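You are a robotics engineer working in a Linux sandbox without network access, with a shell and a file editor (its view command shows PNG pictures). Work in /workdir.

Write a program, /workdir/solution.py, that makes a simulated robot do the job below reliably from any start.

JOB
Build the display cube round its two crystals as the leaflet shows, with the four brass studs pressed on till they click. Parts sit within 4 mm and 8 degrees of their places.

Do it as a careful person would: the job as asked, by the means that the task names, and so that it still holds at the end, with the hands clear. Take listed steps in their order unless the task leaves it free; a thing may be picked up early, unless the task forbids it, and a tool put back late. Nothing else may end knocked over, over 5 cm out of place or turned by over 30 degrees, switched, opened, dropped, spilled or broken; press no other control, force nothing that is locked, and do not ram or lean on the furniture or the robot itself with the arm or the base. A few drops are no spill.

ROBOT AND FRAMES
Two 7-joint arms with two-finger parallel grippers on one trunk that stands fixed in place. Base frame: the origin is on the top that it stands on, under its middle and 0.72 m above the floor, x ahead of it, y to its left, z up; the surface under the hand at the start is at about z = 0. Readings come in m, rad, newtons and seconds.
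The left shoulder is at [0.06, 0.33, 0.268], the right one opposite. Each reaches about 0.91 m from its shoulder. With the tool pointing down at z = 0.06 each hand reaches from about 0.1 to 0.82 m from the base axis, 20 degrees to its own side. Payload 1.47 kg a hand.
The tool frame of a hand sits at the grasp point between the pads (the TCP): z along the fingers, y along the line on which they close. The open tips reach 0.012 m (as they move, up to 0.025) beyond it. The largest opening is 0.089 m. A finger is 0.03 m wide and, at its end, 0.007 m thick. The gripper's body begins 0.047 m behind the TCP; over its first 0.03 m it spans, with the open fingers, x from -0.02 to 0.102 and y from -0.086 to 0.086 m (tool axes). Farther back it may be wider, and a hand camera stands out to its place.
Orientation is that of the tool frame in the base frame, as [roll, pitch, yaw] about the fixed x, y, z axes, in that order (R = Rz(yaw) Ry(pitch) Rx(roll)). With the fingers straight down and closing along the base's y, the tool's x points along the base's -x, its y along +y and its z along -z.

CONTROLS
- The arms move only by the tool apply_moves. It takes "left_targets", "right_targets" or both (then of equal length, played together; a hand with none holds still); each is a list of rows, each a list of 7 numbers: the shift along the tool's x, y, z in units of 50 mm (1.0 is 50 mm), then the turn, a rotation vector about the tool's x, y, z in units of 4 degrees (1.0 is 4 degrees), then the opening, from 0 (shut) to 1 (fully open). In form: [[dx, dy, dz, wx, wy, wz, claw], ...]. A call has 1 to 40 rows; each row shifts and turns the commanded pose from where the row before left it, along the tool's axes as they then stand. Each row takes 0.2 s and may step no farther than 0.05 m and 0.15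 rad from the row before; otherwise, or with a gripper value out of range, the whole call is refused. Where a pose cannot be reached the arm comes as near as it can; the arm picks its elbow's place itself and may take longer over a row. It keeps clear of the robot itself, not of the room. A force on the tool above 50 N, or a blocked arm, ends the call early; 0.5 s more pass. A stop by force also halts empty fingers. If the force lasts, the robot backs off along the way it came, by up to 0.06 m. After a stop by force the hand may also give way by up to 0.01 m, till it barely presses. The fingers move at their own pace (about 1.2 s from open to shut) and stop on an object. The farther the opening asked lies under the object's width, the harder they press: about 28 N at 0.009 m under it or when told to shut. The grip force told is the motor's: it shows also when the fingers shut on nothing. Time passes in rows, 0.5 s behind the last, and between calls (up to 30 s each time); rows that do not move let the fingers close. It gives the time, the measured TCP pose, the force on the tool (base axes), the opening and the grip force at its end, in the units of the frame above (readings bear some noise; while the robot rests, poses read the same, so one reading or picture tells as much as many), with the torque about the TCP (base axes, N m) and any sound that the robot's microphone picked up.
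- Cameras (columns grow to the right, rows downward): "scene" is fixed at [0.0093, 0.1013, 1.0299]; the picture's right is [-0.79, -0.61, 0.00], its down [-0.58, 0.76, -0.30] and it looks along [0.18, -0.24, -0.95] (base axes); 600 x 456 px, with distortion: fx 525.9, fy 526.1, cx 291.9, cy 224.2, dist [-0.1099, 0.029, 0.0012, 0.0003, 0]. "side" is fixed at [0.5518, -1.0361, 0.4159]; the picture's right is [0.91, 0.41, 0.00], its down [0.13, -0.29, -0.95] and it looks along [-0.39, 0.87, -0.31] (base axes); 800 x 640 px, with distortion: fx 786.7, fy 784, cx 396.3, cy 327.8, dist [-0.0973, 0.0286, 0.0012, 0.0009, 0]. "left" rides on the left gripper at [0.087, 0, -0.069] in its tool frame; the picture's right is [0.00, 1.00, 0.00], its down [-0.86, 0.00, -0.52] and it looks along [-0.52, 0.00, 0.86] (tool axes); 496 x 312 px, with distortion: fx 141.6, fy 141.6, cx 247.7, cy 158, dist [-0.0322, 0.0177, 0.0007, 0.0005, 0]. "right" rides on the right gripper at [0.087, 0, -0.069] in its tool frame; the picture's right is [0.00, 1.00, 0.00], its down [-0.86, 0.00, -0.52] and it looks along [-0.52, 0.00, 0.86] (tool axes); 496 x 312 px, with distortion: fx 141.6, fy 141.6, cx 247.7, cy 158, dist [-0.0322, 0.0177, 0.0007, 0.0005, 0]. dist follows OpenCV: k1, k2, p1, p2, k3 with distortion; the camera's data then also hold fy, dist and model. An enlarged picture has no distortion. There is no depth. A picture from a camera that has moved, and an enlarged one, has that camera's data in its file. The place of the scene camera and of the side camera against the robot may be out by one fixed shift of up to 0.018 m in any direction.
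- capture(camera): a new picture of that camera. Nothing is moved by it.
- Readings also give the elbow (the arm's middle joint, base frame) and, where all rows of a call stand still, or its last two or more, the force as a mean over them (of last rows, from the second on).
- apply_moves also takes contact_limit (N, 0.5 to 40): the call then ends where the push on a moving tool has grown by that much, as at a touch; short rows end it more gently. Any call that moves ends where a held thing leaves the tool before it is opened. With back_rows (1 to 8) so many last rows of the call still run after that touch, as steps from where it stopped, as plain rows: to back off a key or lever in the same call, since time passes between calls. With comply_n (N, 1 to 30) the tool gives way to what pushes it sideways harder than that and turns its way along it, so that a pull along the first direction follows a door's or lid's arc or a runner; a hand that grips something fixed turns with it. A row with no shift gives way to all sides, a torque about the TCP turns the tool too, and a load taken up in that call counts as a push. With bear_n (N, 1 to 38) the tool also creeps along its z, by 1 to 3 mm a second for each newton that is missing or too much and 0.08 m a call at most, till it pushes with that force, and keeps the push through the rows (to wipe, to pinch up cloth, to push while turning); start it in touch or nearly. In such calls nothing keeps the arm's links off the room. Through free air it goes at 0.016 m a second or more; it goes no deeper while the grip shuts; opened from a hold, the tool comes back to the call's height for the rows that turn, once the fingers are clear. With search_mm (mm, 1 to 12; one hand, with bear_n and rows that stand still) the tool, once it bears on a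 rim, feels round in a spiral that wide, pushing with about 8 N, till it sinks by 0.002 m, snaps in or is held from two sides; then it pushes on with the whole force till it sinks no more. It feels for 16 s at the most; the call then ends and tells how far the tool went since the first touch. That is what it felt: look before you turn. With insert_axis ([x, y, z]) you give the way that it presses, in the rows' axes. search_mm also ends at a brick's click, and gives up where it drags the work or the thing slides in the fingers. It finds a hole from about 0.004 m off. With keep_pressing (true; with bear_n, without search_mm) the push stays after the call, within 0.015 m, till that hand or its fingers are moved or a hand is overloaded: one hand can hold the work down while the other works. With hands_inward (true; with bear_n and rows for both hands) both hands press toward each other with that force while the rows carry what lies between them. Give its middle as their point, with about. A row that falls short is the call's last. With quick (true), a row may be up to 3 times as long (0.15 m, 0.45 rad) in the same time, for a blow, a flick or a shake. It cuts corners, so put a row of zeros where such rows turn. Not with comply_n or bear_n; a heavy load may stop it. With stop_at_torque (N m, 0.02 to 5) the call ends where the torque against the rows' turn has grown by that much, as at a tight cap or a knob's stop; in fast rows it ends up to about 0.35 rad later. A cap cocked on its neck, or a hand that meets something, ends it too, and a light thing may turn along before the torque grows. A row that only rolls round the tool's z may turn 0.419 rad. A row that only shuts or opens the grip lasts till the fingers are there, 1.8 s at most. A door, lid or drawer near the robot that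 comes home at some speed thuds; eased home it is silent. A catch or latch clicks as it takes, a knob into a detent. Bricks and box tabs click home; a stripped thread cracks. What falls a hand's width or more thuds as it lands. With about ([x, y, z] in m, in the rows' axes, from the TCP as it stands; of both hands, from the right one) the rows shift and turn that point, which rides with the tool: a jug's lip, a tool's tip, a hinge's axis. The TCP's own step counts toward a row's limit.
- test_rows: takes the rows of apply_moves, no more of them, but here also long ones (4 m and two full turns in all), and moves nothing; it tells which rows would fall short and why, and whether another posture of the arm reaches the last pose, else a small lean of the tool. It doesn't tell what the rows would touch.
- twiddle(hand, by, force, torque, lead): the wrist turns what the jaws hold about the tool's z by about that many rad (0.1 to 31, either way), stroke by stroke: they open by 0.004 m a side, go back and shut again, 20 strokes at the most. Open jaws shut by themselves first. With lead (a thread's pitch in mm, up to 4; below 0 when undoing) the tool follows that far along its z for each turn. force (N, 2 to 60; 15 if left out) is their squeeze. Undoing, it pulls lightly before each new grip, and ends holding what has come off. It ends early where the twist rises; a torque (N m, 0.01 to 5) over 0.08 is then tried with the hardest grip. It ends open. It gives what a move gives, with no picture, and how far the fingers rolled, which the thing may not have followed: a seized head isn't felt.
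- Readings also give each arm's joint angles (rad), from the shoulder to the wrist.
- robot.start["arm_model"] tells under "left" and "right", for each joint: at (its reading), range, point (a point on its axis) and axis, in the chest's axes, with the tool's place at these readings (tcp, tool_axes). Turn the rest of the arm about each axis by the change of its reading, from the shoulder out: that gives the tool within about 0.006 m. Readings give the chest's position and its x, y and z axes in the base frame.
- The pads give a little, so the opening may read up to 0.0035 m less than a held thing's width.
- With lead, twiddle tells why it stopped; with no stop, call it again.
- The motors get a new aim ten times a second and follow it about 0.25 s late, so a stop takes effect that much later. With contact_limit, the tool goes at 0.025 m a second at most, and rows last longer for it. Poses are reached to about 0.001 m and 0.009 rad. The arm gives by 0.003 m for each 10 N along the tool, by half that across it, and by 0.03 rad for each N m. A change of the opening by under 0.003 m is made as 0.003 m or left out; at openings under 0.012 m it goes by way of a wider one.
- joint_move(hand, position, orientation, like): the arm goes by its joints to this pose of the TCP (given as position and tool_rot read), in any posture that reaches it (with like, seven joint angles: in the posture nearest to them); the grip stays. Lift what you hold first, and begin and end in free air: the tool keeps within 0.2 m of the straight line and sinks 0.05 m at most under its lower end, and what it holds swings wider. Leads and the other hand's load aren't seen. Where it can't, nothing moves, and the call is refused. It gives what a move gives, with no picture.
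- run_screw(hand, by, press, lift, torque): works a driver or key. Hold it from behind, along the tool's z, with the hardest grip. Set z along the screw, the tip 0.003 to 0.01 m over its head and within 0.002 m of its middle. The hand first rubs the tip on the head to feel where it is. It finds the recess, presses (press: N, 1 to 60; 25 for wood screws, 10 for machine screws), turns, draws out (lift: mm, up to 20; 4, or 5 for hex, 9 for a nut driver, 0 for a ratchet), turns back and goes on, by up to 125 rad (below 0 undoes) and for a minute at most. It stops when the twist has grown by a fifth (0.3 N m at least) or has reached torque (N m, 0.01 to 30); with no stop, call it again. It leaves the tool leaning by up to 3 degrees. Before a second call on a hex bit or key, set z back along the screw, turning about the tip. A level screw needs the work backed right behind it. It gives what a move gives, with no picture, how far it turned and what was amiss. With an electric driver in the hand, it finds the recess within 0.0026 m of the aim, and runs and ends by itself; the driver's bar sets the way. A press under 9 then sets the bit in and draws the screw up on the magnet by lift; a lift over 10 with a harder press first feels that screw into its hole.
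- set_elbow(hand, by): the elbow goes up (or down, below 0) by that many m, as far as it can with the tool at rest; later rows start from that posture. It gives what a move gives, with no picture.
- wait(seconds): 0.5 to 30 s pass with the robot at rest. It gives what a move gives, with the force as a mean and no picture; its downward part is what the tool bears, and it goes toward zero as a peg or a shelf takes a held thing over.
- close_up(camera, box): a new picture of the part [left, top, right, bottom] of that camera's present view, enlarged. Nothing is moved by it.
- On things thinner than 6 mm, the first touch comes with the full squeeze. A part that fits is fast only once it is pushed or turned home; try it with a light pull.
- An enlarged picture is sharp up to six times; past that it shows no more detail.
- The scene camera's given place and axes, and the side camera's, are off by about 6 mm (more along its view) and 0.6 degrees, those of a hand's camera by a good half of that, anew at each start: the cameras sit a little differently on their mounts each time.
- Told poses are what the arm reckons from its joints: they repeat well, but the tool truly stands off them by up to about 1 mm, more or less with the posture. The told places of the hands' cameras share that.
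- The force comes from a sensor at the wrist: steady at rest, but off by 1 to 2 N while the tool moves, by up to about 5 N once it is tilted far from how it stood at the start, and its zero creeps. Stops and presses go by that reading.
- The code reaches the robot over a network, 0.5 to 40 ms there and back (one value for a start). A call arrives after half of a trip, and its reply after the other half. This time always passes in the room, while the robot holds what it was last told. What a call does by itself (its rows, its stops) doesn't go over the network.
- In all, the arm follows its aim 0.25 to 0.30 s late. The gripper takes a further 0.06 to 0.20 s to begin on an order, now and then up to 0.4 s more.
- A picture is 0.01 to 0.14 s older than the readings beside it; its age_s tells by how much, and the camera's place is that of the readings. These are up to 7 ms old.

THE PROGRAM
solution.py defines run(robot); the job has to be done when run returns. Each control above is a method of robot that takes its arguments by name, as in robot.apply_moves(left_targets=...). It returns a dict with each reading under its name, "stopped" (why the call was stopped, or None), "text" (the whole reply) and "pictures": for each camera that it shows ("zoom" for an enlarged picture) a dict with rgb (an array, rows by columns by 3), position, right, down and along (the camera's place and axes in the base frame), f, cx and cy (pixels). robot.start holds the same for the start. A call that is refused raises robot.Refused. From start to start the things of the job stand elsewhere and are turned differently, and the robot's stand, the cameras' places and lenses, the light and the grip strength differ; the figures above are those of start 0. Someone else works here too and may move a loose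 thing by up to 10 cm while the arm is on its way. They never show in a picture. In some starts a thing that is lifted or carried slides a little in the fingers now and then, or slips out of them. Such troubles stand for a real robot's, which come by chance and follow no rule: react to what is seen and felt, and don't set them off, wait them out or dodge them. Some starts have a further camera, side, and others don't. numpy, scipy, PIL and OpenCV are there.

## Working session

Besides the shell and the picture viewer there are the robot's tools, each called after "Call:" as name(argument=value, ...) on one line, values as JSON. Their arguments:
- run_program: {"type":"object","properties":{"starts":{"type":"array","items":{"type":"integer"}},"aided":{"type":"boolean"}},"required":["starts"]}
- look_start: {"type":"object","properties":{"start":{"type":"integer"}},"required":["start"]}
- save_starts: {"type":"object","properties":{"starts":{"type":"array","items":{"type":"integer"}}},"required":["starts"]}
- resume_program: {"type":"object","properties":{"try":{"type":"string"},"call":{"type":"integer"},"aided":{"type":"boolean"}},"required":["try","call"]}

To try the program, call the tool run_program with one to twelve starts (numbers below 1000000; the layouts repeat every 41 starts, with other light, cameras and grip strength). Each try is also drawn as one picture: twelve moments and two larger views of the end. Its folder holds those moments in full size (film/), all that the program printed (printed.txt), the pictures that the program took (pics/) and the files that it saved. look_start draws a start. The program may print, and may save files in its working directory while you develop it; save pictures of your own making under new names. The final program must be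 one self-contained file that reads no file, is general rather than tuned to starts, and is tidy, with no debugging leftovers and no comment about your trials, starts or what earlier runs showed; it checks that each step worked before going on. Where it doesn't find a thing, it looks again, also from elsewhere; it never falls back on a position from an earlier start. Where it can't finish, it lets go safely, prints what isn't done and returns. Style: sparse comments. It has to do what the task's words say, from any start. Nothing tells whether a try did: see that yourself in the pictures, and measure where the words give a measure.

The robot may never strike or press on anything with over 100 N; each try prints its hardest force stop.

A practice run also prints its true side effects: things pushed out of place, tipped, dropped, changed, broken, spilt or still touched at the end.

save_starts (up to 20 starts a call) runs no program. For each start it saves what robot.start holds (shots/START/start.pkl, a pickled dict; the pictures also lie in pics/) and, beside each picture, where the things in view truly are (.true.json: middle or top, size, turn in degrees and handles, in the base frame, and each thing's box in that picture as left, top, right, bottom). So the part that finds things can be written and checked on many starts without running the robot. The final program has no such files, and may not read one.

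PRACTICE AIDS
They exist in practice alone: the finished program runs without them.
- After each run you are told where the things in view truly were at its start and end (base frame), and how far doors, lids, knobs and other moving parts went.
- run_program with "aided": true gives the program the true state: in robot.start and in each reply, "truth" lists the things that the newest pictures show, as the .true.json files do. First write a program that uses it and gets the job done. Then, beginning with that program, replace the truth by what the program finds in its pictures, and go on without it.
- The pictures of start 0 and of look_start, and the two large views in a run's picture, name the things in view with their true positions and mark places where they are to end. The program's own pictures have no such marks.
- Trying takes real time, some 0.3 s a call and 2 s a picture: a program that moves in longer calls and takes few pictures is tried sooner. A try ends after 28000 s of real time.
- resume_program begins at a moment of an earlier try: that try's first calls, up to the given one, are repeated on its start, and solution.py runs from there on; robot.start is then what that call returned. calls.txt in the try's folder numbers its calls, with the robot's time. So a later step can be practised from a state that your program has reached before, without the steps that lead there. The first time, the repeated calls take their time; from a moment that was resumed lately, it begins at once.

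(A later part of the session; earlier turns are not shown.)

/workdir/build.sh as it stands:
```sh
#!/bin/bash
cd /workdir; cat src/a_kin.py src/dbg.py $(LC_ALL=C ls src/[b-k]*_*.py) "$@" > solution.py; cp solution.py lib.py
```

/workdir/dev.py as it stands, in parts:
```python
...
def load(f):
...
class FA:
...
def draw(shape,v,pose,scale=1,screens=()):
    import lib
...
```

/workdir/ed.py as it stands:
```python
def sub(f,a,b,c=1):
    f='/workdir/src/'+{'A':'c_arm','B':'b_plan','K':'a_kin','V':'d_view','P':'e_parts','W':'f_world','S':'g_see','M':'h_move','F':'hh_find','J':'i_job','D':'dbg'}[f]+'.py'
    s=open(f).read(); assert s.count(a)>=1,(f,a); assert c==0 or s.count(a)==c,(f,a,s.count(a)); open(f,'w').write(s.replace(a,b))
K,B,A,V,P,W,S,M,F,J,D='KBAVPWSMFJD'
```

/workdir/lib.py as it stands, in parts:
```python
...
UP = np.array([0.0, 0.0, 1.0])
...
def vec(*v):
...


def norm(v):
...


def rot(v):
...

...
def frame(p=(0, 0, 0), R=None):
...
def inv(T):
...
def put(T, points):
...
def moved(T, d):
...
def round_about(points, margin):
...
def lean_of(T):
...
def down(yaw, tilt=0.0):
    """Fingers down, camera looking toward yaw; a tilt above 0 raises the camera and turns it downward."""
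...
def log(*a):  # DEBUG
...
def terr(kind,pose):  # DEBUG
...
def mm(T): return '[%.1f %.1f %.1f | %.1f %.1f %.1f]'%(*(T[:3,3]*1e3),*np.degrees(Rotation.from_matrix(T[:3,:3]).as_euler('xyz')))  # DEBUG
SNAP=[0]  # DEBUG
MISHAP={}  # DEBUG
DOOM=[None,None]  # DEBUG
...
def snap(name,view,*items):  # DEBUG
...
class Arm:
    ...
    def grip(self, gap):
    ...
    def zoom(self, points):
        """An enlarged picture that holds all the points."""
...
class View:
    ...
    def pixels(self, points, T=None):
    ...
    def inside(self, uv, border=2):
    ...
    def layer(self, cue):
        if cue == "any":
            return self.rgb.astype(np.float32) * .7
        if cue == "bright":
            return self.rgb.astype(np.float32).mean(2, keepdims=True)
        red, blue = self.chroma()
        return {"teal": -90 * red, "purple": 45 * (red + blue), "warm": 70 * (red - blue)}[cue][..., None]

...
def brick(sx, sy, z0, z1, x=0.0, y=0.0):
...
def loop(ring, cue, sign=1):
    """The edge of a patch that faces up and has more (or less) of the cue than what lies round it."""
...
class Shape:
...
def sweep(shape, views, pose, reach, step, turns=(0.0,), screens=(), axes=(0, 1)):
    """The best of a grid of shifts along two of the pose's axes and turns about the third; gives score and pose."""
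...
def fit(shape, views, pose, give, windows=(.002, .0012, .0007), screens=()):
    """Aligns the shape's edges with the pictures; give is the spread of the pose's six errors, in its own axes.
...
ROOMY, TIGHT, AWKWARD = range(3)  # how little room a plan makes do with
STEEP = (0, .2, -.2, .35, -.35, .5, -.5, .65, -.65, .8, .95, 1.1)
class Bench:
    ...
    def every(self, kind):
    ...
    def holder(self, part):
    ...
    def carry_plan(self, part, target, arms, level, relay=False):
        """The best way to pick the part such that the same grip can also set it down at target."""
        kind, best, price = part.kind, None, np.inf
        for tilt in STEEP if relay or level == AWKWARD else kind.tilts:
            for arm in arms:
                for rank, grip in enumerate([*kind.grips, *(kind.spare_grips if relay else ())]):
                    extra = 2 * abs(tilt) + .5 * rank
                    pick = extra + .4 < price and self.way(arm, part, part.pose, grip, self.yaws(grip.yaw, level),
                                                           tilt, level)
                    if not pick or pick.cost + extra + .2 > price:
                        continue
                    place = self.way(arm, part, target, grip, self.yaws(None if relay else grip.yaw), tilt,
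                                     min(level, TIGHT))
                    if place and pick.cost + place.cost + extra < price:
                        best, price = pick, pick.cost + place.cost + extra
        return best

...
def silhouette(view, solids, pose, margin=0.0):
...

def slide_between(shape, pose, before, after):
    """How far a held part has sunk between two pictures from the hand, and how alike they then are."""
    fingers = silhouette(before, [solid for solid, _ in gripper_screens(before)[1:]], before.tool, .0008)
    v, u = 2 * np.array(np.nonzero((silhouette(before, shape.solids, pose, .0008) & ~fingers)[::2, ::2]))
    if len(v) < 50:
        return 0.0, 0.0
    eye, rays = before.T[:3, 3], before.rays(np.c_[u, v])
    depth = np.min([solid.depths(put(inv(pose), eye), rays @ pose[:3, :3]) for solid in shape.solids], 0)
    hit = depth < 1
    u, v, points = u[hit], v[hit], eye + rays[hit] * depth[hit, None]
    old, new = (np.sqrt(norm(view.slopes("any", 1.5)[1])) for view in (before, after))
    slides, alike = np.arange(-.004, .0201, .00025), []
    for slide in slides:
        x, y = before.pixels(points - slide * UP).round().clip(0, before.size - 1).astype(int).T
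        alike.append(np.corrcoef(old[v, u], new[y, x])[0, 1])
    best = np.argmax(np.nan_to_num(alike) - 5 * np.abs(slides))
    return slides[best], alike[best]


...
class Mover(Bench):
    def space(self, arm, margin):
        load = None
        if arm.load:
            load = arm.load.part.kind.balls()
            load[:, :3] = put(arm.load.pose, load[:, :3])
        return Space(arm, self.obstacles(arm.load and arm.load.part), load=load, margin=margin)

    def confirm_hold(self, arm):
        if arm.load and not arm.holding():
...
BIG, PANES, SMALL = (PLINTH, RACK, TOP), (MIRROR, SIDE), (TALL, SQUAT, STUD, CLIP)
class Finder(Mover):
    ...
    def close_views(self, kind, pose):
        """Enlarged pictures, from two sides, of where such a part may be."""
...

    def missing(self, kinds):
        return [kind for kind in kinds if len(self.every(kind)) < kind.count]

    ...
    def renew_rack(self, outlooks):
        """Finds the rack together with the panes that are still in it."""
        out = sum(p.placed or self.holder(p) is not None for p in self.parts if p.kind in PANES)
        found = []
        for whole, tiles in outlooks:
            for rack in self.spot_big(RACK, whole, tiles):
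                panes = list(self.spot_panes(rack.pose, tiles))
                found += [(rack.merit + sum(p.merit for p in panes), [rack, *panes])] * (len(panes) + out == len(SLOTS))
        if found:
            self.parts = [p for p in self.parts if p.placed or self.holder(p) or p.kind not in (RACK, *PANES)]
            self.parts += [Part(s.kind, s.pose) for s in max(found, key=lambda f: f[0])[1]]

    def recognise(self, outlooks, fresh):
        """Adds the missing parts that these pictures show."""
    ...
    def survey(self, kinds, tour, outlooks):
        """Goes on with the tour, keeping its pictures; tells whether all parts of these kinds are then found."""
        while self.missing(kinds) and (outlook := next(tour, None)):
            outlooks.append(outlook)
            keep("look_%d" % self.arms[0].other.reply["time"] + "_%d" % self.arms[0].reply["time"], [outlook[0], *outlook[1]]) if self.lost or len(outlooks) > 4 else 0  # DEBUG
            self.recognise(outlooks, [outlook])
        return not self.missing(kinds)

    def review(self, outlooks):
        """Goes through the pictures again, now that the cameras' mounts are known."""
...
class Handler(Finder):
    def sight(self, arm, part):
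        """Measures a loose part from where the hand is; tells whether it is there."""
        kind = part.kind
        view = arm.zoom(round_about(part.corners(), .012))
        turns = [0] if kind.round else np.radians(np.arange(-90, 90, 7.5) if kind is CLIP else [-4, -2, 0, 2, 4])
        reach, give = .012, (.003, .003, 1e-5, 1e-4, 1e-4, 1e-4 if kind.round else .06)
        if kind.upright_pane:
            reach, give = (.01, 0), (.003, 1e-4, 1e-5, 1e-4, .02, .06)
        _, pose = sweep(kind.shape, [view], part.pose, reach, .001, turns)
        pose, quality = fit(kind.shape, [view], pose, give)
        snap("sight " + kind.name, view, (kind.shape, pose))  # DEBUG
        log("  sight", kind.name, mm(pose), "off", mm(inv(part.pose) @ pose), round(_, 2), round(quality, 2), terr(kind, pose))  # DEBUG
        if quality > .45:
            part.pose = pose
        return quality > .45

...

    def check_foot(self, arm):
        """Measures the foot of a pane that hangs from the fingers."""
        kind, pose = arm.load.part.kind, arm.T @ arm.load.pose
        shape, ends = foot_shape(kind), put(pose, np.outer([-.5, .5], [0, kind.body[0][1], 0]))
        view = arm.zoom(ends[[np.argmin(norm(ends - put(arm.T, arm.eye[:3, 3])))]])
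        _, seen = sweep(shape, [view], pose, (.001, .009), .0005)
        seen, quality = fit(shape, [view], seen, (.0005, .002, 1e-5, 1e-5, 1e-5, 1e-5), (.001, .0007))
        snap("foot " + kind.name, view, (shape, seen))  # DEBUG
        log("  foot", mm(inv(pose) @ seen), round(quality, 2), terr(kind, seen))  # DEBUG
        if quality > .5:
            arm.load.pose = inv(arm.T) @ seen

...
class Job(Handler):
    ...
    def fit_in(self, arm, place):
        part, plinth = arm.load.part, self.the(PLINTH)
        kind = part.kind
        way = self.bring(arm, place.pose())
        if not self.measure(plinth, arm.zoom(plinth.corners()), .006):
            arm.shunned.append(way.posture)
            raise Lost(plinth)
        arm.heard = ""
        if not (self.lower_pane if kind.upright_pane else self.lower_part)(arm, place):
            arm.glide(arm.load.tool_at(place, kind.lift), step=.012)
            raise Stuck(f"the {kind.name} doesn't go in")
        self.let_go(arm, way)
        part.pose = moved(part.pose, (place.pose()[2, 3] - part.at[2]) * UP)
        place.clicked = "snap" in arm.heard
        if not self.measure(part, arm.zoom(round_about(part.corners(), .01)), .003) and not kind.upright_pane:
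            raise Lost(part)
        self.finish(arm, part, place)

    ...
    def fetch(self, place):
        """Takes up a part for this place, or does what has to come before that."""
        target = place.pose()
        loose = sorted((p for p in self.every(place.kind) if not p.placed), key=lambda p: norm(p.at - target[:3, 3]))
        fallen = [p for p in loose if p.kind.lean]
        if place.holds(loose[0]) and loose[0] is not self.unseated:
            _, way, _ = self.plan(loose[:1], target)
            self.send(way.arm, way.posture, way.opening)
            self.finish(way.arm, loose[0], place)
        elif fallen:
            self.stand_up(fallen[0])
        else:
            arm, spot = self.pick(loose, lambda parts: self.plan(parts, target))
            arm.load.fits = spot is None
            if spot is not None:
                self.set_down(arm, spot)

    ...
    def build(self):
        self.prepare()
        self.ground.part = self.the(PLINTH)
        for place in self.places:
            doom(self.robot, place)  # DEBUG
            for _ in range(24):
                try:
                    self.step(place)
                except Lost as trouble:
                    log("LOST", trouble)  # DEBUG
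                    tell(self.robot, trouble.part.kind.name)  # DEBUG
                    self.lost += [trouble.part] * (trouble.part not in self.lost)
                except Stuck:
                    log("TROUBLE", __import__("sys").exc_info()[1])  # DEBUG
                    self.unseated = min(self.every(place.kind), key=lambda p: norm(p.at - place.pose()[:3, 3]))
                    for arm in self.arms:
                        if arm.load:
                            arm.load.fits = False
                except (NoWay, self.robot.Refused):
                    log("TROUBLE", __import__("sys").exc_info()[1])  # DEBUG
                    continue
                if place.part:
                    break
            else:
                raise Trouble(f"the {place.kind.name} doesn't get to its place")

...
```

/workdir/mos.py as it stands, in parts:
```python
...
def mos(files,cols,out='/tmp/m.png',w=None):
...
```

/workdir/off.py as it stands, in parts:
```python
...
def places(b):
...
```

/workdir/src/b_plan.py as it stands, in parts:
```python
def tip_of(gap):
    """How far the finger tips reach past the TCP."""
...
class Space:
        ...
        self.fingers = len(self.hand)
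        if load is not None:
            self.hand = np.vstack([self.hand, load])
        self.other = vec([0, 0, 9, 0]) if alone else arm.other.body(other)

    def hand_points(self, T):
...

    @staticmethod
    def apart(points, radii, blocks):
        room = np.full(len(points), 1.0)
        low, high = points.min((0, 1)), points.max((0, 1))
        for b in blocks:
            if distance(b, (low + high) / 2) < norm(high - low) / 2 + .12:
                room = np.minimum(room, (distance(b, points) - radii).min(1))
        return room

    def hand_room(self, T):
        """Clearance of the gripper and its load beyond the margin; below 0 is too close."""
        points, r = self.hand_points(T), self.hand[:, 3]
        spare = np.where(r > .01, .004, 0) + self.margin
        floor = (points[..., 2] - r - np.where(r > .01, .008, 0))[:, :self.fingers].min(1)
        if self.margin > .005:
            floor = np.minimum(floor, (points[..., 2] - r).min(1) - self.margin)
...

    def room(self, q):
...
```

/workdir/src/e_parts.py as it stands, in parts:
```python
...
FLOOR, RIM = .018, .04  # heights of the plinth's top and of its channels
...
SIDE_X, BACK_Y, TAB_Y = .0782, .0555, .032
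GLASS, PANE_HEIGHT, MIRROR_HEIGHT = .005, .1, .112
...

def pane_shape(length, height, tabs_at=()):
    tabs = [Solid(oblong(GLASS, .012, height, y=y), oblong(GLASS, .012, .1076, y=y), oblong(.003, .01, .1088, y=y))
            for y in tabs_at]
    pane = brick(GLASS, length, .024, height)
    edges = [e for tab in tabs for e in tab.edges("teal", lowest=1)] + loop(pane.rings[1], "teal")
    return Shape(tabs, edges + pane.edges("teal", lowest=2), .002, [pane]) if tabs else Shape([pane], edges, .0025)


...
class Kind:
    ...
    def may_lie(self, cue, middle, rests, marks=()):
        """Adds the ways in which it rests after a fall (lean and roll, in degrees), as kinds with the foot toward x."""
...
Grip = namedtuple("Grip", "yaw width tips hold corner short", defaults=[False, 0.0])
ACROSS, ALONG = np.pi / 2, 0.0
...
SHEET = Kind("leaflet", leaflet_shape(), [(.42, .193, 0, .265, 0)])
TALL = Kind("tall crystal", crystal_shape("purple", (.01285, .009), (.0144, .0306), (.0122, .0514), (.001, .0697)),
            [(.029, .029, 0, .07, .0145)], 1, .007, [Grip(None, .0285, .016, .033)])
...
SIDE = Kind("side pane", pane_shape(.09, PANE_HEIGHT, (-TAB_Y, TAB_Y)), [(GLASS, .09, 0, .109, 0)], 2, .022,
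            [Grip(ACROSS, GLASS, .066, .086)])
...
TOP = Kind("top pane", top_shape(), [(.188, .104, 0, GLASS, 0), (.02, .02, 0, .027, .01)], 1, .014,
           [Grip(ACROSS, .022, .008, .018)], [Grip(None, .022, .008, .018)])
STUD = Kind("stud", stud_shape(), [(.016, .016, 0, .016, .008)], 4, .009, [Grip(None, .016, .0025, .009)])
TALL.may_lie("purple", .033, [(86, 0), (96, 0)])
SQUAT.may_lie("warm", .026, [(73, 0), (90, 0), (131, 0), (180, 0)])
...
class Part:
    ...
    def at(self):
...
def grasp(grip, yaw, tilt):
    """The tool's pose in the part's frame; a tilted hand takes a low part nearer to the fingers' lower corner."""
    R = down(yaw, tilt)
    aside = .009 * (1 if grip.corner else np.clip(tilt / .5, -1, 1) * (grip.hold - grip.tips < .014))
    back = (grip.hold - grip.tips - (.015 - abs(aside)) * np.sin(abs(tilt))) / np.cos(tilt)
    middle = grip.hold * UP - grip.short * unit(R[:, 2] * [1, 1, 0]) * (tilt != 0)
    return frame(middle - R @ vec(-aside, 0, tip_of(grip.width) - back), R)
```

View /workdir/runs/034_start148/film.png

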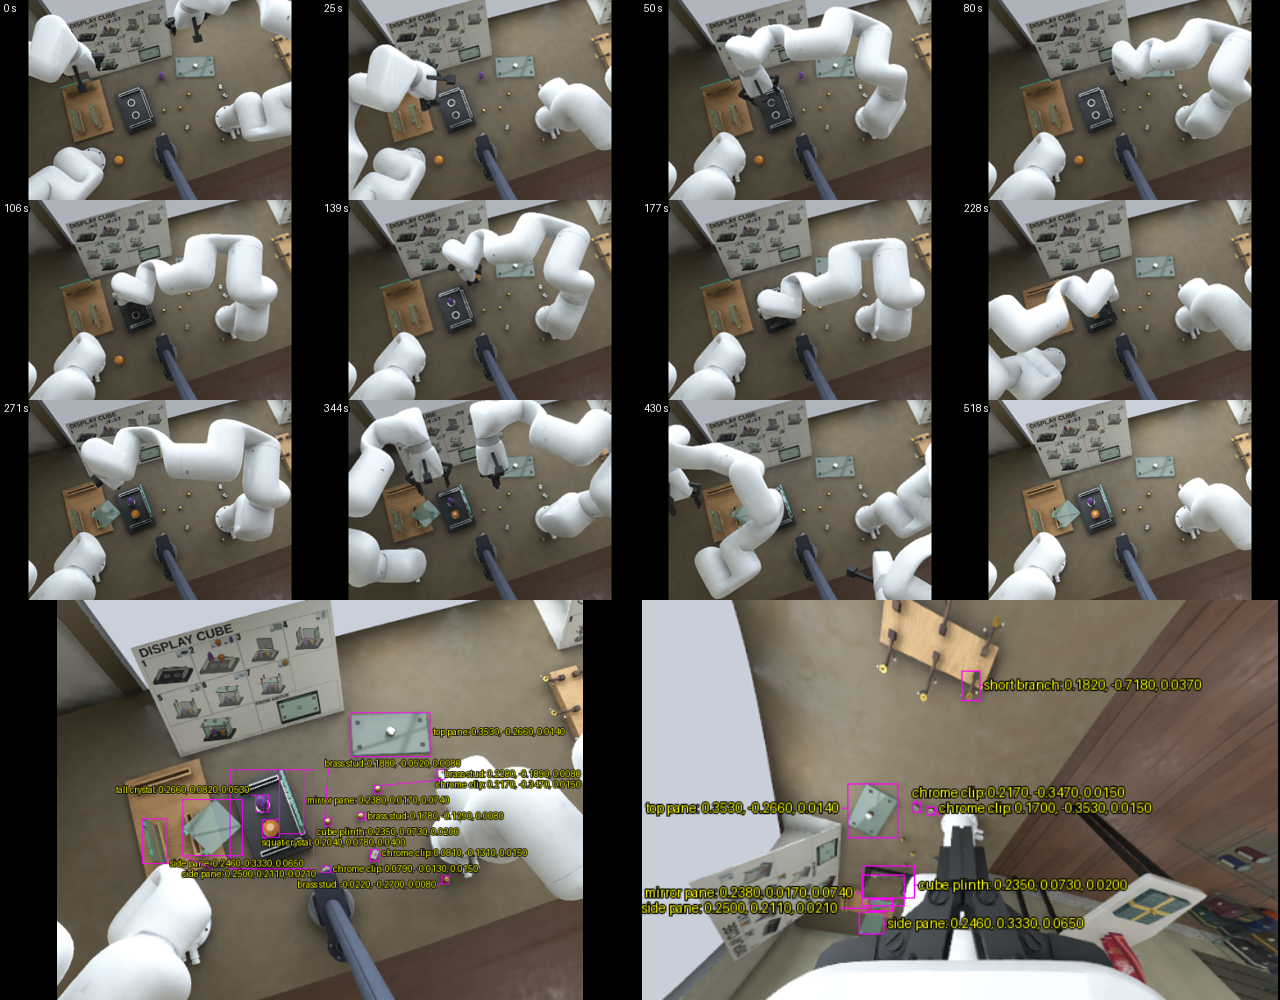

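```bash
cd /workdir && ls runs/034_start148/look_* | head -8; cat > lk.py <<'E'
import pickle,numpy as np
from lib import *
from dev import FA
def looks(f,mounts=None):
    out=[]
    for d,hand,table in pickle.load(open(f,'rb')):
        v=View.__new__(View); v.__dict__.update(d); v.cache={}; v.arm=FA()
        if mounts: v.arm.mount=mounts[hand]
        v.hand=hand; out.append(v)
    return out
def mounts(run):
    import re
    m={};h=None
    for l in open(run+'/log.txt'):
        if l.startswith('cal '): h=l.split()[1]
        if l.startswith('mount'): m[h]=np.array(re.findall(r'-?\d+\.\d*',l)[:6],float)/1e3
    return m
E
python3 - <<'E'
from lk import *
import glob
from mos import mos
ims=[]
for run,c,fs in (('runs/034_start148',(.25,.211,.021),None),('runs/028_start53',(.278,.369,.025),None)):
    m=mounts(run); n=0
    for f in sorted(glob.glob(run+'/look_*'))[:6]:
        for v in looks(f,m)[1:]:
            uv=v.pixels(np.array([c]))[0]
            if (np.abs(uv-v.size/2)<v.size*.3).all() and n<3:
                n+=1; t=v.layer('teal')[...,0]; r=cv2.GaussianBlur(t,(0,0),1)-cv2.GaussianBlur(t,(0,0),5)
                ims+=[v.rgb[...,::-1],cv2.cvtColor(np.clip(r*12+40,0,255).astype(np.uint8),cv2.COLOR_GRAY2BGR)]; print(f,v.hand,mm(v.T))
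mos(ims,4,w=400)
E
```

```text
runs/034_start148/look_270_275.pkl
runs/034_start148/look_284_275.pkl
runs/034_start148/look_287_275.pkl
runs/034_start148/look_287_296.pkl
runs/034_start148/look_287_312.pkl
runs/034_start148/look_319_312.pkl
runs/034_start148/look_319_331.pkl
runs/034_start148/look_336_331.pkl
runs/034_start148/look_270_275.pkl left [345.3 288.0 382.2 | -165.7 -0.2 179.7]
runs/034_start148/look_287_275.pkl right [339.4 -104.0 379.1 | -165.6 -0.2 89.1]
runs/028_start53/look_441_431.pkl right [327.5 -14.6 375.7 | -165.4 0.3 91.9]
runs/028_start53/look_461_431.pkl right [211.5 -21.7 375.9 | -165.1 0.5 -88.2]
runs/028_start53/look_466_473.pkl left [204.9 108.8 375.1 | -165.4 -0.1 92.0]
```

View /tmp/m.png

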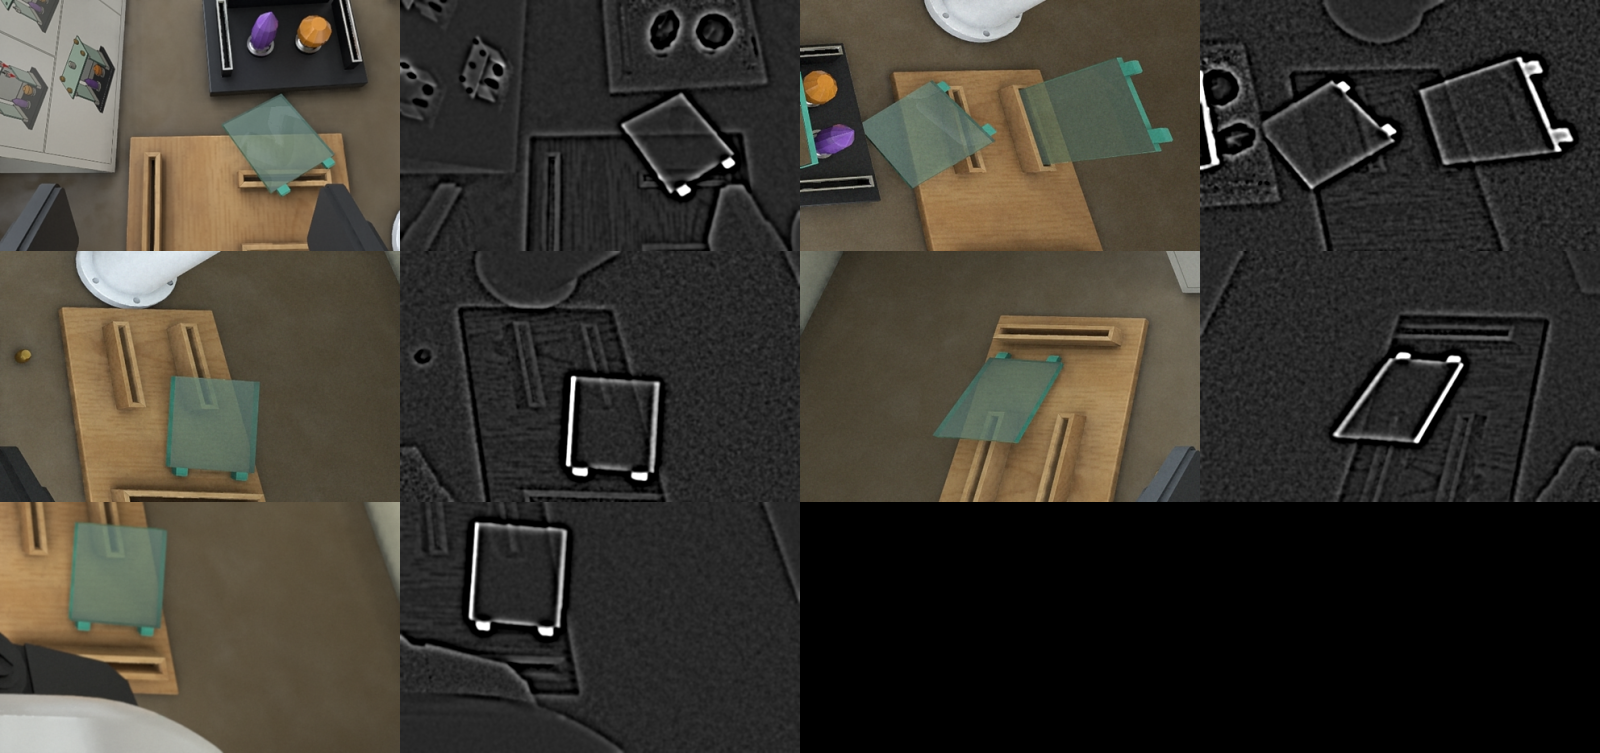

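```bash
cd /workdir && python3 - <<'E'
from ed import *
sub(V,'''        return {"teal": -90 * red, "purple": 45 * (red + blue), "warm": 70 * (red - blue)}[cue][..., None]''',
'''        a, b = {"teal": (-90, 0), "green": (-90, -54), "purple": (45, 45), "warm": (70, -70)}[cue]
        return (a * red + b * blue)[..., None]''')
sub(P,'''def pane_shape(length, height, tabs_at=()):
''','''def pane_shape(length, height, tabs_at=(), whole=False):
''')
sub(P,'''    pane = brick(GLASS, length, .024, height)
    edges = [e for tab in tabs for e in tab.edges("teal", lowest=1)] + loop(pane.rings[1], "teal")
''','''    pane = brick(GLASS, length, 0 if whole else .024, height)
    edges = [e for tab in tabs for e in tab.edges("teal", lowest=1)]
    if whole:
        return Shape(tabs, edges + pane.edges("teal"), .003, [pane])
    edges += loop(pane.rings[1], "teal")
''')
sub(P,'''TALL.may_lie("purple"''','''TABS = Grip(ALONG, 2 * TAB_Y + .012, -RIM, .104)
LYING = copy(SIDE)  # a side pane that has fallen: only the tabs, both at once, fit between the fingers
LYING.shape, LYING.grips = pane_shape(.09, PANE_HEIGHT, (-TAB_Y, TAB_Y), whole=True), [TABS]
LYING.tilts = (-.6, -.75, -.45, -.9, -1.05, -.3, np.pi / 2, -np.pi / 2)
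TALL.may_lie("purple"''')
sub(P,'''    R = down(yaw, tilt)
    aside = .009''','''    R = down(yaw, tilt)
    if grip is TABS:
        corner = vec(.0015 * np.sign(R[0, 2]), 0, PANE_HEIGHT + .0005 + min(.004 * np.tan(abs(tilt)), .03))
        return frame(corner - R @ vec(.015 * np.sign(tilt), 0, tip_of(grip.width)), R)
    aside = .009''')
sub(S,'''def slide_between(''','''def seek_lying(views, near, reach, rng):
    """A random search, in all six freedoms, for a side pane: a patch that is greener than what lies round it."""
    middle, steps = PANE_HEIGHT / 2, np.linspace(-1, 1, 7)
    rim = vec(*[(0, y * .045, t * .04, 0, y, 0) for y in (-1, 1) for t in steps],
              *[(0, t * (.02 if z > 0 else .036), z * middle, 0, 0, z) for z in (-1, 1) for t in steps])
    tabs = np.outer([-1, 1] * 2, [0, TAB_Y, 0]) + [0, 0, middle + .0045]
    corners = LYING.shape.corners - middle * UP
    count = 20000
    R = rot(rng.normal(0, [.4, .4, 0], (count, 3))) @ rot(np.outer(rng.uniform(0, 2 * np.pi, count), UP)) @ rot([0, 1.57, 0])
    p = near + rng.uniform(-reach, reach, (count, 3))
    p[:, 2] = rng.uniform(0, .015, count) - (R[:, 2] @ corners.T).min(1)
    greens = [cv2.GaussianBlur(view.layer("green"), (0, 0), 1) for view in views]
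    for width in np.geomspace(.02, .003, 20):
        pairs = [np.vstack([rim[:, :3] + s * width * rim[:, 3:], tabs * [1, .5 - s / 2, 1]]) for s in (-1, 1)]
        points, scores = np.einsum("nij,skj->snki", R, vec(*pairs)) + p[:, None], 0
        for view, green in zip(views, greens):
            uv = view.pixels(points)
            u, v = np.moveaxis(np.clip(uv.round(), 0, view.size - 1).astype(int), -1, 0)
            step = np.clip((green[v[0], u[0]] - green[v[1], u[1]]) / 8, -1, np.r_[np.ones(len(rim)), [3] * len(tabs)])
            scores += (step * view.inside(uv).all(0)).mean(1) / len(views)
        lowest = p[:, 2] + (R[:, 2] @ corners.T).min(1)
        best = np.argsort(-scores + 20 * np.maximum(np.abs(lowest - .015) - .017, 0))[:100]
        found, score = frame(p[best[0]], R[best[0]]) @ frame(-middle * UP), scores[best[0]]
        quarters = np.outer(rng.choice(4, 2000, p=[.7, .1, .1, .1]), [np.pi / 2, 0, 0])
        R = np.repeat(R[best], 20, 0) @ rot(quarters) @ rot(rng.normal(0, 9 * width, (2000, 3)))
        p = np.repeat(p[best], 20, 0) + rng.normal(0, .35 * width, (2000, 3))
    return score, found


def slide_between(''')
E
./build.sh; cat > ly.py <<'E'
from lk import *
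import glob,time
from mos import mos
from dev import draw
rng=np.random.default_rng(0); ims=[]
for run,c,near in (('runs/034_start148',(.25,.211,.021),(.307,.118,0)),('runs/028_start53',(.278,.369,.025),(.314,.334,0))):
    m=mounts(run); good=[]
    for f in sorted(glob.glob(run+'/look_*'))[:7]:
        vs=looks(f,m); t=time.time()
        s,p=seek_lying(vs[:1],vec(*near),.2,rng)
        print(f[-20:],round(s,2),np.round((put(p,[0,0,.0544])-c)*1e3),round(np.degrees(lean_of(p))),round(time.time()-t,1))
        for v in vs[1:]:
            uv=v.pixels(np.array([c]))[0]
            if (np.abs(uv-v.size/2)<v.size*.3).all(): good.append(v)
    for k in range(3):
        t=time.time(); s,p=seek_lying(good[:2],vec(*c)+.01,.04,rng)
        p2,q=fit(LYING.shape,good[:2],p,(.004,.004,.004,.06,.06,.06),(.005,.003,.002,.001))
        print(round(s,2),mm(inv(p)@p2),round(q,2),np.round((put(p2,[0,0,.0544])-c)*1e3,1),put(p2,LYING.shape.corners)[:,2].min().round(4),round(time.time()-t,1))
    ims+=[draw(LYING.shape,v,p2) for v in good[:2]]
mos(ims,2,w=600)
E
python3 ly.py
```

```text
148/look_270_275.pkl 1.24 [ 2. -1.  6.] 82 0.7
148/look_284_275.pkl 1.23 [ 3. -8. 13.] 78 0.6
148/look_287_275.pkl 1.25 [  6. -13.  15.] 76 0.6
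148/look_287_296.pkl 0.88 [  18. -164.   57.] 140 0.6
148/look_287_312.pkl 0.93 [-12.  -1.  19.] 78 0.6
148/look_319_312.pkl 0.54 [ 239. -248.    1.] 81 0.6
148/look_319_331.pkl 1.22 [-2. -2. 13.] 100 0.6
1.25 [-1.0 0.8 0.4 | 1.1 1.1 0.3] 0.66 [2.6 0.3 1.3] 0.0033 1.1
1.25 [-1.7 -0.0 -0.1 | -0.0 1.7 0.1] 0.64 [ 2.7 -0.   1.2] 0.0025 1.0
1.25 [0.0 0.5 0.4 | 0.8 1.2 -1.6] 0.65 [2.6 0.4 1.3] 0.0038 1.0
t53/look_441_431.pkl 1.24 [  1. -13.  12.] 107 0.6
t53/look_446_431.pkl 1.23 [ 2. -2.  7.] 107 0.6
t53/look_451_431.pkl 1.17 [-3.  8. -5.] 104 0.6
t53/look_461_431.pkl 1.24 [ 0. -9. 12.] 105 0.6
t53/look_466_431.pkl 0.0 [ 14. -12.  12.] 68 0.6
t53/look_466_473.pkl 1.25 [ -3. -10.  14.] 105 0.6
t53/look_483_473.pkl 0.86 [-13. -59.  22.] 90 0.6
1.25 [4.2 2.9 0.7 | 0.0 -0.4 -1.7] 0.89 [-0.1 -1.4  2.5] 0.0117 1.0
1.25 [3.2 3.8 2.0 | -0.8 1.0 -2.7] 0.9 [-0.1 -1.1  2.2] 0.0117 1.0
1.25 [3.2 3.5 0.9 | -0.6 0.5 -2.2] 0.9 [-0.1 -1.1  2.2] 0.0116 1.0
```

View /tmp/m.png

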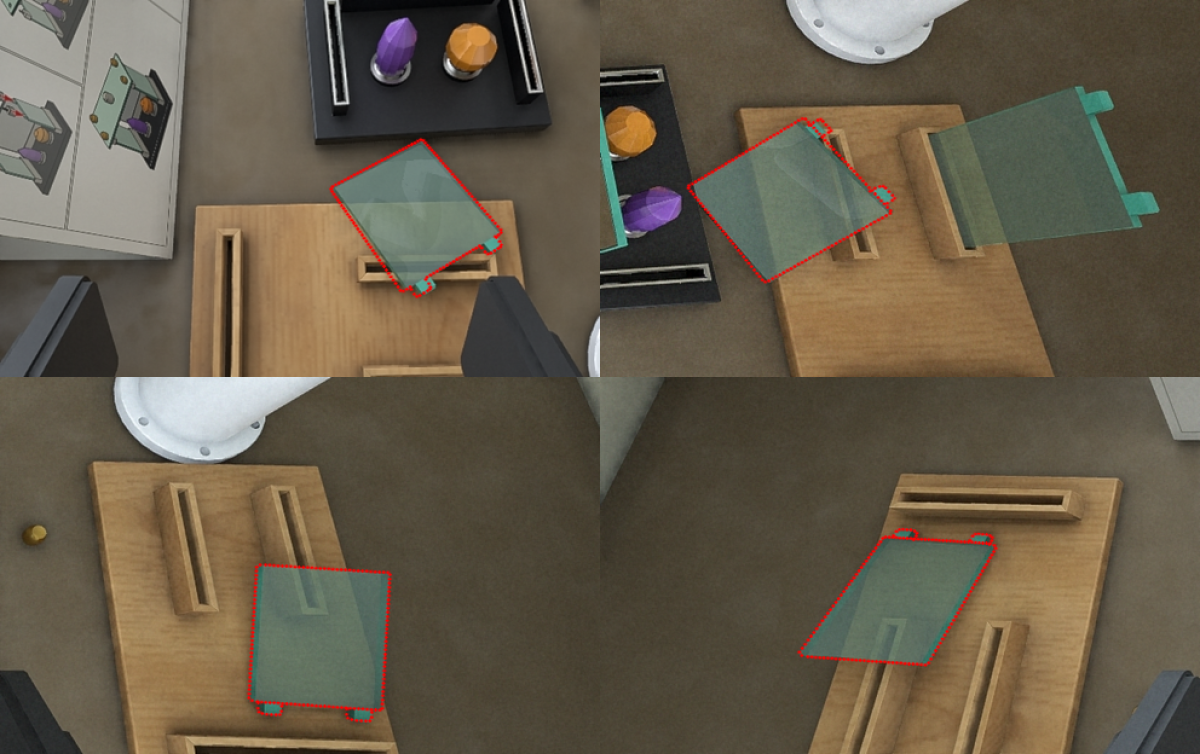

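```bash
cd /workdir && python3 - <<'E'
from ed import *
sub(F,'''    def missing(self, kinds):''','''    def without_glass(self, view):
        """Shuts the leaflet and the panes that are accounted for out of a picture."""
        for part in self.parts:
            if part.kind.base in (*PANES, TOP, SHEET):
                view.open &= ~silhouette(view, part.kind.shape.bodies, part.pose, .003)
        return view

    def search_lying(self, view, near):
        """Examines the spot where this picture may show a fallen side pane."""
        score, pose = seek_lying([self.without_glass(view)], near, .2, self.rng)
        log("  guess lying", round(score, 2), mm(pose))  # DEBUG
        views = [self.without_glass(v) for v in self.close_views(LYING, pose)] if score > .65 else []
        if views:
            _, pose = seek_lying(views, put(pose, PANE_HEIGHT / 2 * UP), .03, self.rng)
            pose, quality = fit(LYING.shape, views, pose, [.004] * 3 + [.06] * 3, (.005, .003, .002, .001))
            log("  examine lying", round(_, 2), round(quality, 2), mm(pose), terr(LYING, pose), put(pose, LYING.shape.corners)[:, 2].min().round(4))  # DEBUG
            [snap("examine lying", v, (LYING.shape, pose)) for v in views]  # DEBUG
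            self.parts += [Part(LYING, pose)] * int(quality > .5 and lean_of(pose) > .12)

    def missing(self, kinds):''')
sub(F,'''        out = sum(p.placed or self.holder(p) is not None for p in self.parts if p.kind in PANES)
''','''        out = sum(p.placed or p.kind is LYING or bool(self.holder(p)) for p in self.parts if p.kind.base in PANES)
''')
sub(F,'''            self.recognise(outlooks, [outlook])
''','''            self.recognise(outlooks, [outlook])
            if self.lost and self.missing([SIDE]):
                self.search_lying(outlook[0].view, self.lost[0].at)
''')
sub(W,'''        for tilt in STEEP if relay or level == AWKWARD else kind.tilts:
''','''        for tilt in STEEP if relay or (level == AWKWARD and kind is not LYING) else kind.tilts:
''')
sub(J,'''            reach, give = (.01, 0), (.003, 1e-4, 1e-5, 1e-4, .02, .06)
''','''            reach, give = (.01, 0), (.003, 1e-4, 1e-5, 1e-4, .02, .06)
        if kind is LYING:
            reach, turns, give = 0, [0], (.0007, .003, .003, .03, .007, .007)
''')
sub(J,'''        load = arm.load
        view = arm.view(load.box)
''','''        load = arm.load
        if load.part.kind is LYING:
            return self.check_swing(arm)
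        view = arm.view(load.box)
''')
sub(J,'''    def check_foot(self, arm):''','''    @staticmethod
    def check_swing(arm):
        """Measures a pane that hangs by its tabs and may have swung about them; tells whether it was seen."""
        shape, pose, hinge = LYING.shape, arm.T @ arm.load.pose, frame(TABS.hold * UP)
        view = arm.zoom(round_about(put(pose, shape.corners), .04))
        starts = [pose @ hinge @ frame(R=rot([0, swing, 0])) @ inv(hinge) for swing in np.linspace(-.6, .6, 61)]
        _, seen = max((sweep(shape, [view], start, .002, .001, axes=(1, 2)) for start in starts), key=lambda f: f[0])
        seen, quality = fit(shape, [view], seen, (.002, .0005, .002, .01, .02, .01))
        snap("swing", view, (shape, seen))  # DEBUG
        log("  swing", mm(inv(pose) @ seen), round(quality, 2), terr(LYING, seen))  # DEBUG
        if quality > .5:
            arm.load.pose = inv(arm.T) @ seen
        return quality > .5

    def check_foot(self, arm):''')
sub(J,'''        part.pose = moved(part.pose, (place.pose()[2, 3] - part.at[2]) * UP)
''','''        part.kind, part.pose = place.kind, moved(part.pose, (place.pose()[2, 3] - part.at[2]) * UP)
''')
sub(J,'''        loose = sorted((p for p in self.every(place.kind) if not p.placed), key=lambda p: norm(p.at - target[:3, 3]))
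''','''        loose = [p for p in self.every(place.kind) if not p.placed]
        loose.sort(key=lambda p: (p.kind is not LYING, norm(p.at - target[:3, 3])))
''')
sub(J,'''        for place in self.places:
            doom''','''        self.places = self.places[:CUT]  # DEBUG
        for place in self.places:
            doom''')
sub(D,'''MISHAP={}  # DEBUG''','''MISHAP={'side pane':(1,0)}  # DEBUG
CUT=5  # DEBUG''')
E
./build.sh; cat > ly2.py <<'E'
from lk import *
import sys; sys.argv=['x']
E
sed -n 1,40p off.py | head -60
```

```text
import time,sys
from dev import *
import lib
from lib import *
class R: pass
NAMES={'cube plinth':PLINTH,'tall crystal':TALL,'squat crystal':SQUAT,'mirror pane':MIRROR,'side pane':SIDE,'chrome clip':CLIP,'top pane':TOP,'brass stud':STUD,'display cube leaflet':SHEET,'pane holder':RACK}
def true_parts(th):
    P=[]
    for t in th:
        k=NAMES.get(t['name'])
        if k is None or any(p.kind is k and norm(p.at[:2]-t['centre'][:2])<.005 for p in P): continue
        P.append(Part(k,flat(*t['centre'][:2],np.radians(t['yaw'])+(np.pi/2 if k is MIRROR else 0),t['foot_top_z'][0])))
    g=lambda k:[p for p in P if p.kind is k]
    if not g(RACK):
        m=g(MIRROR)[0]; d=m.pose[:3,0]*np.sign(m.pose[:3,0]@(m.at-g(SIDE)[0].at)); c=m.at-.1*d
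        P.append(Part(RACK,flat(c[0],c[1],np.arctan2(d[1],d[0])-np.pi/2)))
    return P
def bench(s,cls=None):
    r=R(); r.start=start(s); b=(cls or Bench)(r); b.parts=true_parts(truth(s)); b.builders=list(b.arms)
    if not b.the(SHEET): b.parts.append(Part(SHEET,flat(.596,round((b.the(RACK).at[1]*.5+b.the(TOP).at[1]*.5)-.02,1),-np.pi/2)))
    return b
def places(b):
    P=b.the(PLINTH).pose
    o=[(TALL,flat(-RING_X,RING_Y,0,FLOOR)),(SQUAT,flat(RING_X,RING_Y,0,FLOOR)),(MIRROR,flat(0,BACK_Y,np.pi/2,FLOOR))]+[(SIDE,flat(x,0,0,FLOOR)) for x in(-SIDE_X,SIDE_X)]
    o+=[(CLIP,flat(x,y,0,.118)) for x in(-SIDE_X,SIDE_X) for y in(-TAB_Y,TAB_Y)]+[(TOP,flat(0,0,0,.134))]+[(STUD,flat(x,y,0,.139)) for x in(-SIDE_X,SIDE_X) for y in(-TAB_Y,TAB_Y)]
    return [(k,P@T) for k,T in o]
if __name__=='__main__':
  for s in map(int,sys.argv[1:]):
    b=bench(s,Job); t0=time.time(); out=[]
    for a in b.arms: a.q=b.resting(a)
    ns=[len(b.stations(a)) for a in b.arms]; b.builders=[a for a,n in zip(b.arms,ns) if n>=4]; out.append(str(ns))
    for k,T in places(b):
        ps=sorted([p for p in b.every(k) if not p.placed],key=lambda p:norm(p.at-T[:3,3])); p=ps[0]
        try: p,w,spot=b.plan(ps,T); tag=('' if spot is None else '*')+('W' if w.opening>.08 else '')+('!' if w.opening-w.grip.width<.01 else '')+('p' if w.grip in k.spare_grips else '')
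        except Trouble: w=None
        out.append(f"{k.name[0]}{tag}{w.arm.name[0].upper()}{w.tilt or ''}" if w else f"{k.name[:2]}:FAIL{p.at[:2].round(3)}")
        p.pose,p.placed=T,True
    print(s,' '.join(out),'%.0fs'%(time.time()-t0),flush=True)
def kept(run,s,n,b):
    arms={a.name:a for a in b.arms}; out=[]
```

Call:
run_program(starts=[148,53,3,9], aided=true)

```text
start 148: the program ran to its end; ended at 387 s after 270 calls; force stops 0; side effects: none; picture: runs/035_start148/film.png
truly, at the start (base frame, m): cube plinth middle [0.235, 0.073, 0.02], turned -176.0 degrees; tall crystal middle [0.348, -0.088, 0.035], turned -25.0 degrees; squat crystal middle [0.032, 0.206, 0.022], turned -15.0 degrees; mirror pane middle [0.397, 0.295, 0.066], turned -89.0 degrees; side pane middle [0.246, 0.333, 0.065], turned -89.0 degrees; side pane middle [0.248, 0.253, 0.065], turned -89.0 degrees; chrome clip middle [0.079, -0.013, 0.015], turned 32.0 degrees; chrome clip middle [0.217, -0.347, 0.015], turned 70.0 degrees; chrome clip middle [0.081, -0.131, 0.015], turned -129.0 degrees; chrome clip middle [0.17, -0.353, 0.015], turned -52.0 degrees; top pane middle [0.353, -0.266, 0.014], turned -104.0 degrees; brass stud middle [0.178, -0.129, 0.008], turned 58.0 degrees; brass stud middle [0.188, -0.052, 0.008], turned -28.0 degrees; brass stud middle [-0.022, -0.27, 0.008], turned -10.0 degrees; brass stud middle [0.228, -0.189, 0.008], turned 121.0 degrees; display cube leaflet middle [0.541, 0.033, 0.133], turned -90.0 degrees
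truly, at the end (base frame, m): cube plinth middle [0.235, 0.073, 0.02], turned -176.0 degrees; tall crystal middle [0.265, 0.082, 0.053], turned 69.0 degrees; squat crystal middle [0.203, 0.078, 0.04], turned 112.0 degrees; mirror pane middle [0.238, 0.017, 0.074], turned -176.0 degrees; side pane middle [0.313, 0.077, 0.073], turned -176.0 degrees; side pane middle [0.219, 0.17, 0.017], turned -86.0 degrees; chrome clip middle [0.079, -0.013, 0.015], turned 32.0 degrees; chrome clip middle [0.217, -0.347, 0.015], turned 70.0 degrees; chrome clip middle [0.081, -0.131, 0.015], turned -129.0 degrees; chrome clip middle [0.17, -0.353, 0.015], turned -52.0 degrees; top pane middle [0.353, -0.266, 0.014], turned -104.0 degrees; brass stud middle [0.178, -0.129, 0.008], turned 58.0 degrees; brass stud middle [0.188, -0.052, 0.008], turned -28.0 degrees; brass stud middle [-0.022, -0.27, 0.008], turned -10.0 degrees; brass stud middle [0.228, -0.189, 0.008], turned 121.0 degrees; short branch middle [0.182, -0.718, 0.037], turned 90.0 degrees
stopped: no hand can take the side pane
not done: side pane

start 53: the program ran to its end; ended at 481 s after 325 calls; force stops 0; side effects: none; picture: runs/035_start53/film.png
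truly, at the start (base frame, m): cube plinth middle [0.285, 0.01, 0.02], turned 91.0 degrees; tall crystal middle [0.212, -0.357, 0.035], turned 63.0 degrees; squat crystal middle [0.16, -0.051, 0.022], turned 53.0 degrees; mirror pane middle [0.356, 0.331, 0.066], turned -90.0 degrees; side pane middle [0.205, 0.37, 0.065], turned -90.0 degrees; side pane middle [0.206, 0.29, 0.065], turned -90.0 degrees; chrome clip middle [0.386, 0.016, 0.015], turned 158.0 degrees; chrome clip middle [0.102, -0.244, 0.015], turned 82.0 degrees; chrome clip middle [0.066, -0.107, 0.015], turned 173.0 degrees; chrome clip middle [0.118, 0.096, 0.015], turned -51.0 degrees; top pane middle [0.288, -0.212, 0.014], turned -169.0 degrees; brass stud middle [0.13, 0.042, 0.008], turned 93.0 degrees; brass stud middle [0.194, 0.179, 0.008], turned -90.0 degrees; brass stud middle [0.173, 0.105, 0.008], turned -127.0 degrees; brass stud middle [0.403, -0.025, 0.008], turned -1.0 degrees; display cube leaflet middle [0.529, -0.011, 0.133], turned -88.0 degrees
truly, at the end (base frame, m): cube plinth middle [0.286, 0.01, 0.02], turned 91.0 degrees; tall crystal middle [0.294, -0.022, 0.053], turned 69.0 degrees; squat crystal middle [0.293, 0.041, 0.04], turned 115.0 degrees; mirror pane middle [0.229, 0.009, 0.074], turned -89.0 degrees; side pane middle [0.287, -0.068, 0.073], turned 91.0 degrees; side pane middle [0.375, -0.03, 0.024], turned -146.0 degrees; chrome clip middle [0.402, -0.156, 0.007], turned -3.0 degrees; chrome clip middle [0.102, -0.244, 0.015], turned 82.0 degrees; chrome clip middle [0.066, -0.107, 0.015], turned 173.0 degrees; chrome clip middle [0.118, 0.096, 0.015], turned -51.0 degrees; top pane middle [0.288, -0.212, 0.014], turned -169.0 degrees; brass stud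 middle [0.13, 0.042, 0.008], turned 93.0 degrees; brass stud middle [0.194, 0.179, 0.008], turned -90.0 degrees; brass stud middle [0.173, 0.105, 0.008], turned -127.0 degrees; brass stud middle [0.41, -0.298, 0.008], turned 158.0 degrees; short branch middle [0.182, -0.718, 0.037], turned 90.0 degrees
stopped: no hand can take the side pane
not done: side pane

start 3: the program ran to its end; ended at 414 s after 309 calls; force stops 0; side effects: none; picture: runs/035_start3/film.png
truly, at the start (base frame, m): cube plinth middle [0.341, 0.237, 0.02], turned -92.0 degrees; tall crystal middle [0.454, 0.252, 0.035], turned -127.0 degrees; squat crystal middle [0.46, 0.403, 0.022], turned -169.0 degrees; mirror pane middle [0.355, 0.514, 0.066], turned -76.0 degrees; side pane middle [0.2, 0.517, 0.065], turned -76.0 degrees; side pane middle [0.219, 0.439, 0.065], turned -76.0 degrees; chrome clip middle [0.22, 0.236, 0.015], turned -114.0 degrees; chrome clip middle [0.387, -0.211, 0.015], turned -85.0 degrees; chrome clip middle [0.242, 0.024, 0.015], turned 18.0 degrees; chrome clip middle [0.245, -0.108, 0.015], turned 27.0 degrees; top pane middle [0.375, 0.012, 0.014], turned 76.0 degrees; brass stud middle [0.195, 0.317, 0.008], turned -159.0 degrees; brass stud middle [0.217, -0.041, 0.008], turned 168.0 degrees; brass stud middle [0.236, 0.072, 0.008], turned -24.0 degrees; brass stud middle [0.05, 0.059, 0.008], turned 111.0 degrees; pane holder middle [0.258, 0.49, 0.014], turned -76.0 degrees
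truly, at the end (base frame, m): cube plinth middle [0.341, 0.237, 0.02], turned -92.0 degrees; tall crystal middle [0.334, 0.268, 0.053], turned 144.0 degrees; squat crystal middle [0.331, 0.205, 0.04], turned 74.0 degrees; mirror pane middle [0.397, 0.235, 0.074], turned -92.0 degrees; side pane middle [0.343, 0.314, 0.073], turned -92.0 degrees; side pane middle [0.235, 0.284, 0.015], turned 149.0 degrees; chrome clip middle [0.217, 0.224, 0.015], turned -82.0 degrees; chrome clip middle [0.387, -0.211, 0.015], turned -85.0 degrees; chrome clip middle [0.242, 0.024, 0.015], turned 18.0 degrees; chrome clip middle [0.245, -0.108, 0.015], turned 27.0 degrees; top pane middle [0.375, 0.012, 0.014], turned 76.0 degrees; brass stud middle [0.195, 0.317, 0.008], turned -159.0 degrees; brass stud middle [0.217, -0.041, 0.008], turned 168.0 degrees; brass stud middle [0.236, 0.072, 0.008], turned -24.0 degrees; brass stud middle [0.05, 0.059, 0.008], turned 111.0 degrees; short branch middle [0.232, -0.652, 0.037], turned -90.0 degrees
stopped: no hand can take the side pane
not done: side pane

start 9: the program ran to its end; ended at 296 s after 215 calls; force stops 0; side effects: none; picture: runs/035_start9/film.png
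truly, at the start (base frame, m): cube plinth middle [0.238, 0.017, 0.02], turned -95.0 degrees; tall crystal middle [0.308, -0.18, 0.035], turned -137.0 degrees; squat crystal middle [0.44, -0.045, 0.022], turned -58.0 degrees; mirror pane middle [0.364, 0.263, 0.066], turned -102.0 degrees; side pane middle [0.225, 0.332, 0.065], turned -102.0 degrees; side pane middle [0.209, 0.254, 0.065], turned -102.0 degrees; chrome clip middle [0.355, -0.063, 0.015], turned 43.0 degrees; chrome clip middle [0.432, -0.218, 0.015], turned -113.0 degrees; chrome clip middle [0.189, -0.116, 0.015], turned 51.0 degrees; chrome clip middle [0.345, -0.106, 0.015], turned 134.0 degrees; top pane middle [0.312, -0.339, 0.014], turned -68.0 degrees; brass stud middle [0.428, -0.113, 0.008], turned -49.0 degrees; brass stud middle [0.199, -0.376, 0.008], turned -76.0 degrees; brass stud middle [0.353, 0.025, 0.008], turned -156.0 degrees; brass stud middle [0.452, 0.014, 0.008], turned 49.0 degrees; display cube leaflet middle [0.587, -0.013, 0.133], turned -89.0 degrees
truly, at the end (base frame, m): cube plinth middle [0.238, 0.017, 0.02], turned -95.0 degrees; tall crystal middle [0.232, 0.048, 0.053], turned -172.0 degrees; squat crystal middle [0.227, -0.014, 0.04], turned -33.0 degrees; mirror pane middle [0.294, 0.013, 0.074], turned -95.0 degrees; side pane middle [0.245, 0.095, 0.073], turned -95.0 degrees; side pane middle [0.247, 0.194, 0.018], turned -97.0 degrees; chrome clip middle [0.355, -0.063, 0.015], turned 43.0 degrees; chrome clip middle [0.432, -0.218, 0.015], turned -113.0 degrees; chrome clip middle [0.189, -0.116, 0.015], turned 51.0 degrees; chrome clip middle [0.345, -0.106, 0.015], turned 134.0 degrees; top pane middle [0.312, -0.339, 0.014], turned -68.0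 degrees; brass stud middle [0.428, -0.113, 0.008], turned -49.0 degrees; brass stud middle [0.199, -0.376, 0.008], turned -76.0 degrees; brass stud middle [0.353, 0.025, 0.008], turned -156.0 degrees; brass stud middle [0.452, 0.014, 0.008], turned 49.0 degrees; short branch middle [0.232, -0.768, 0.037], turned 90.0 degrees
stopped: no hand can take the side pane
not done: side pane
```

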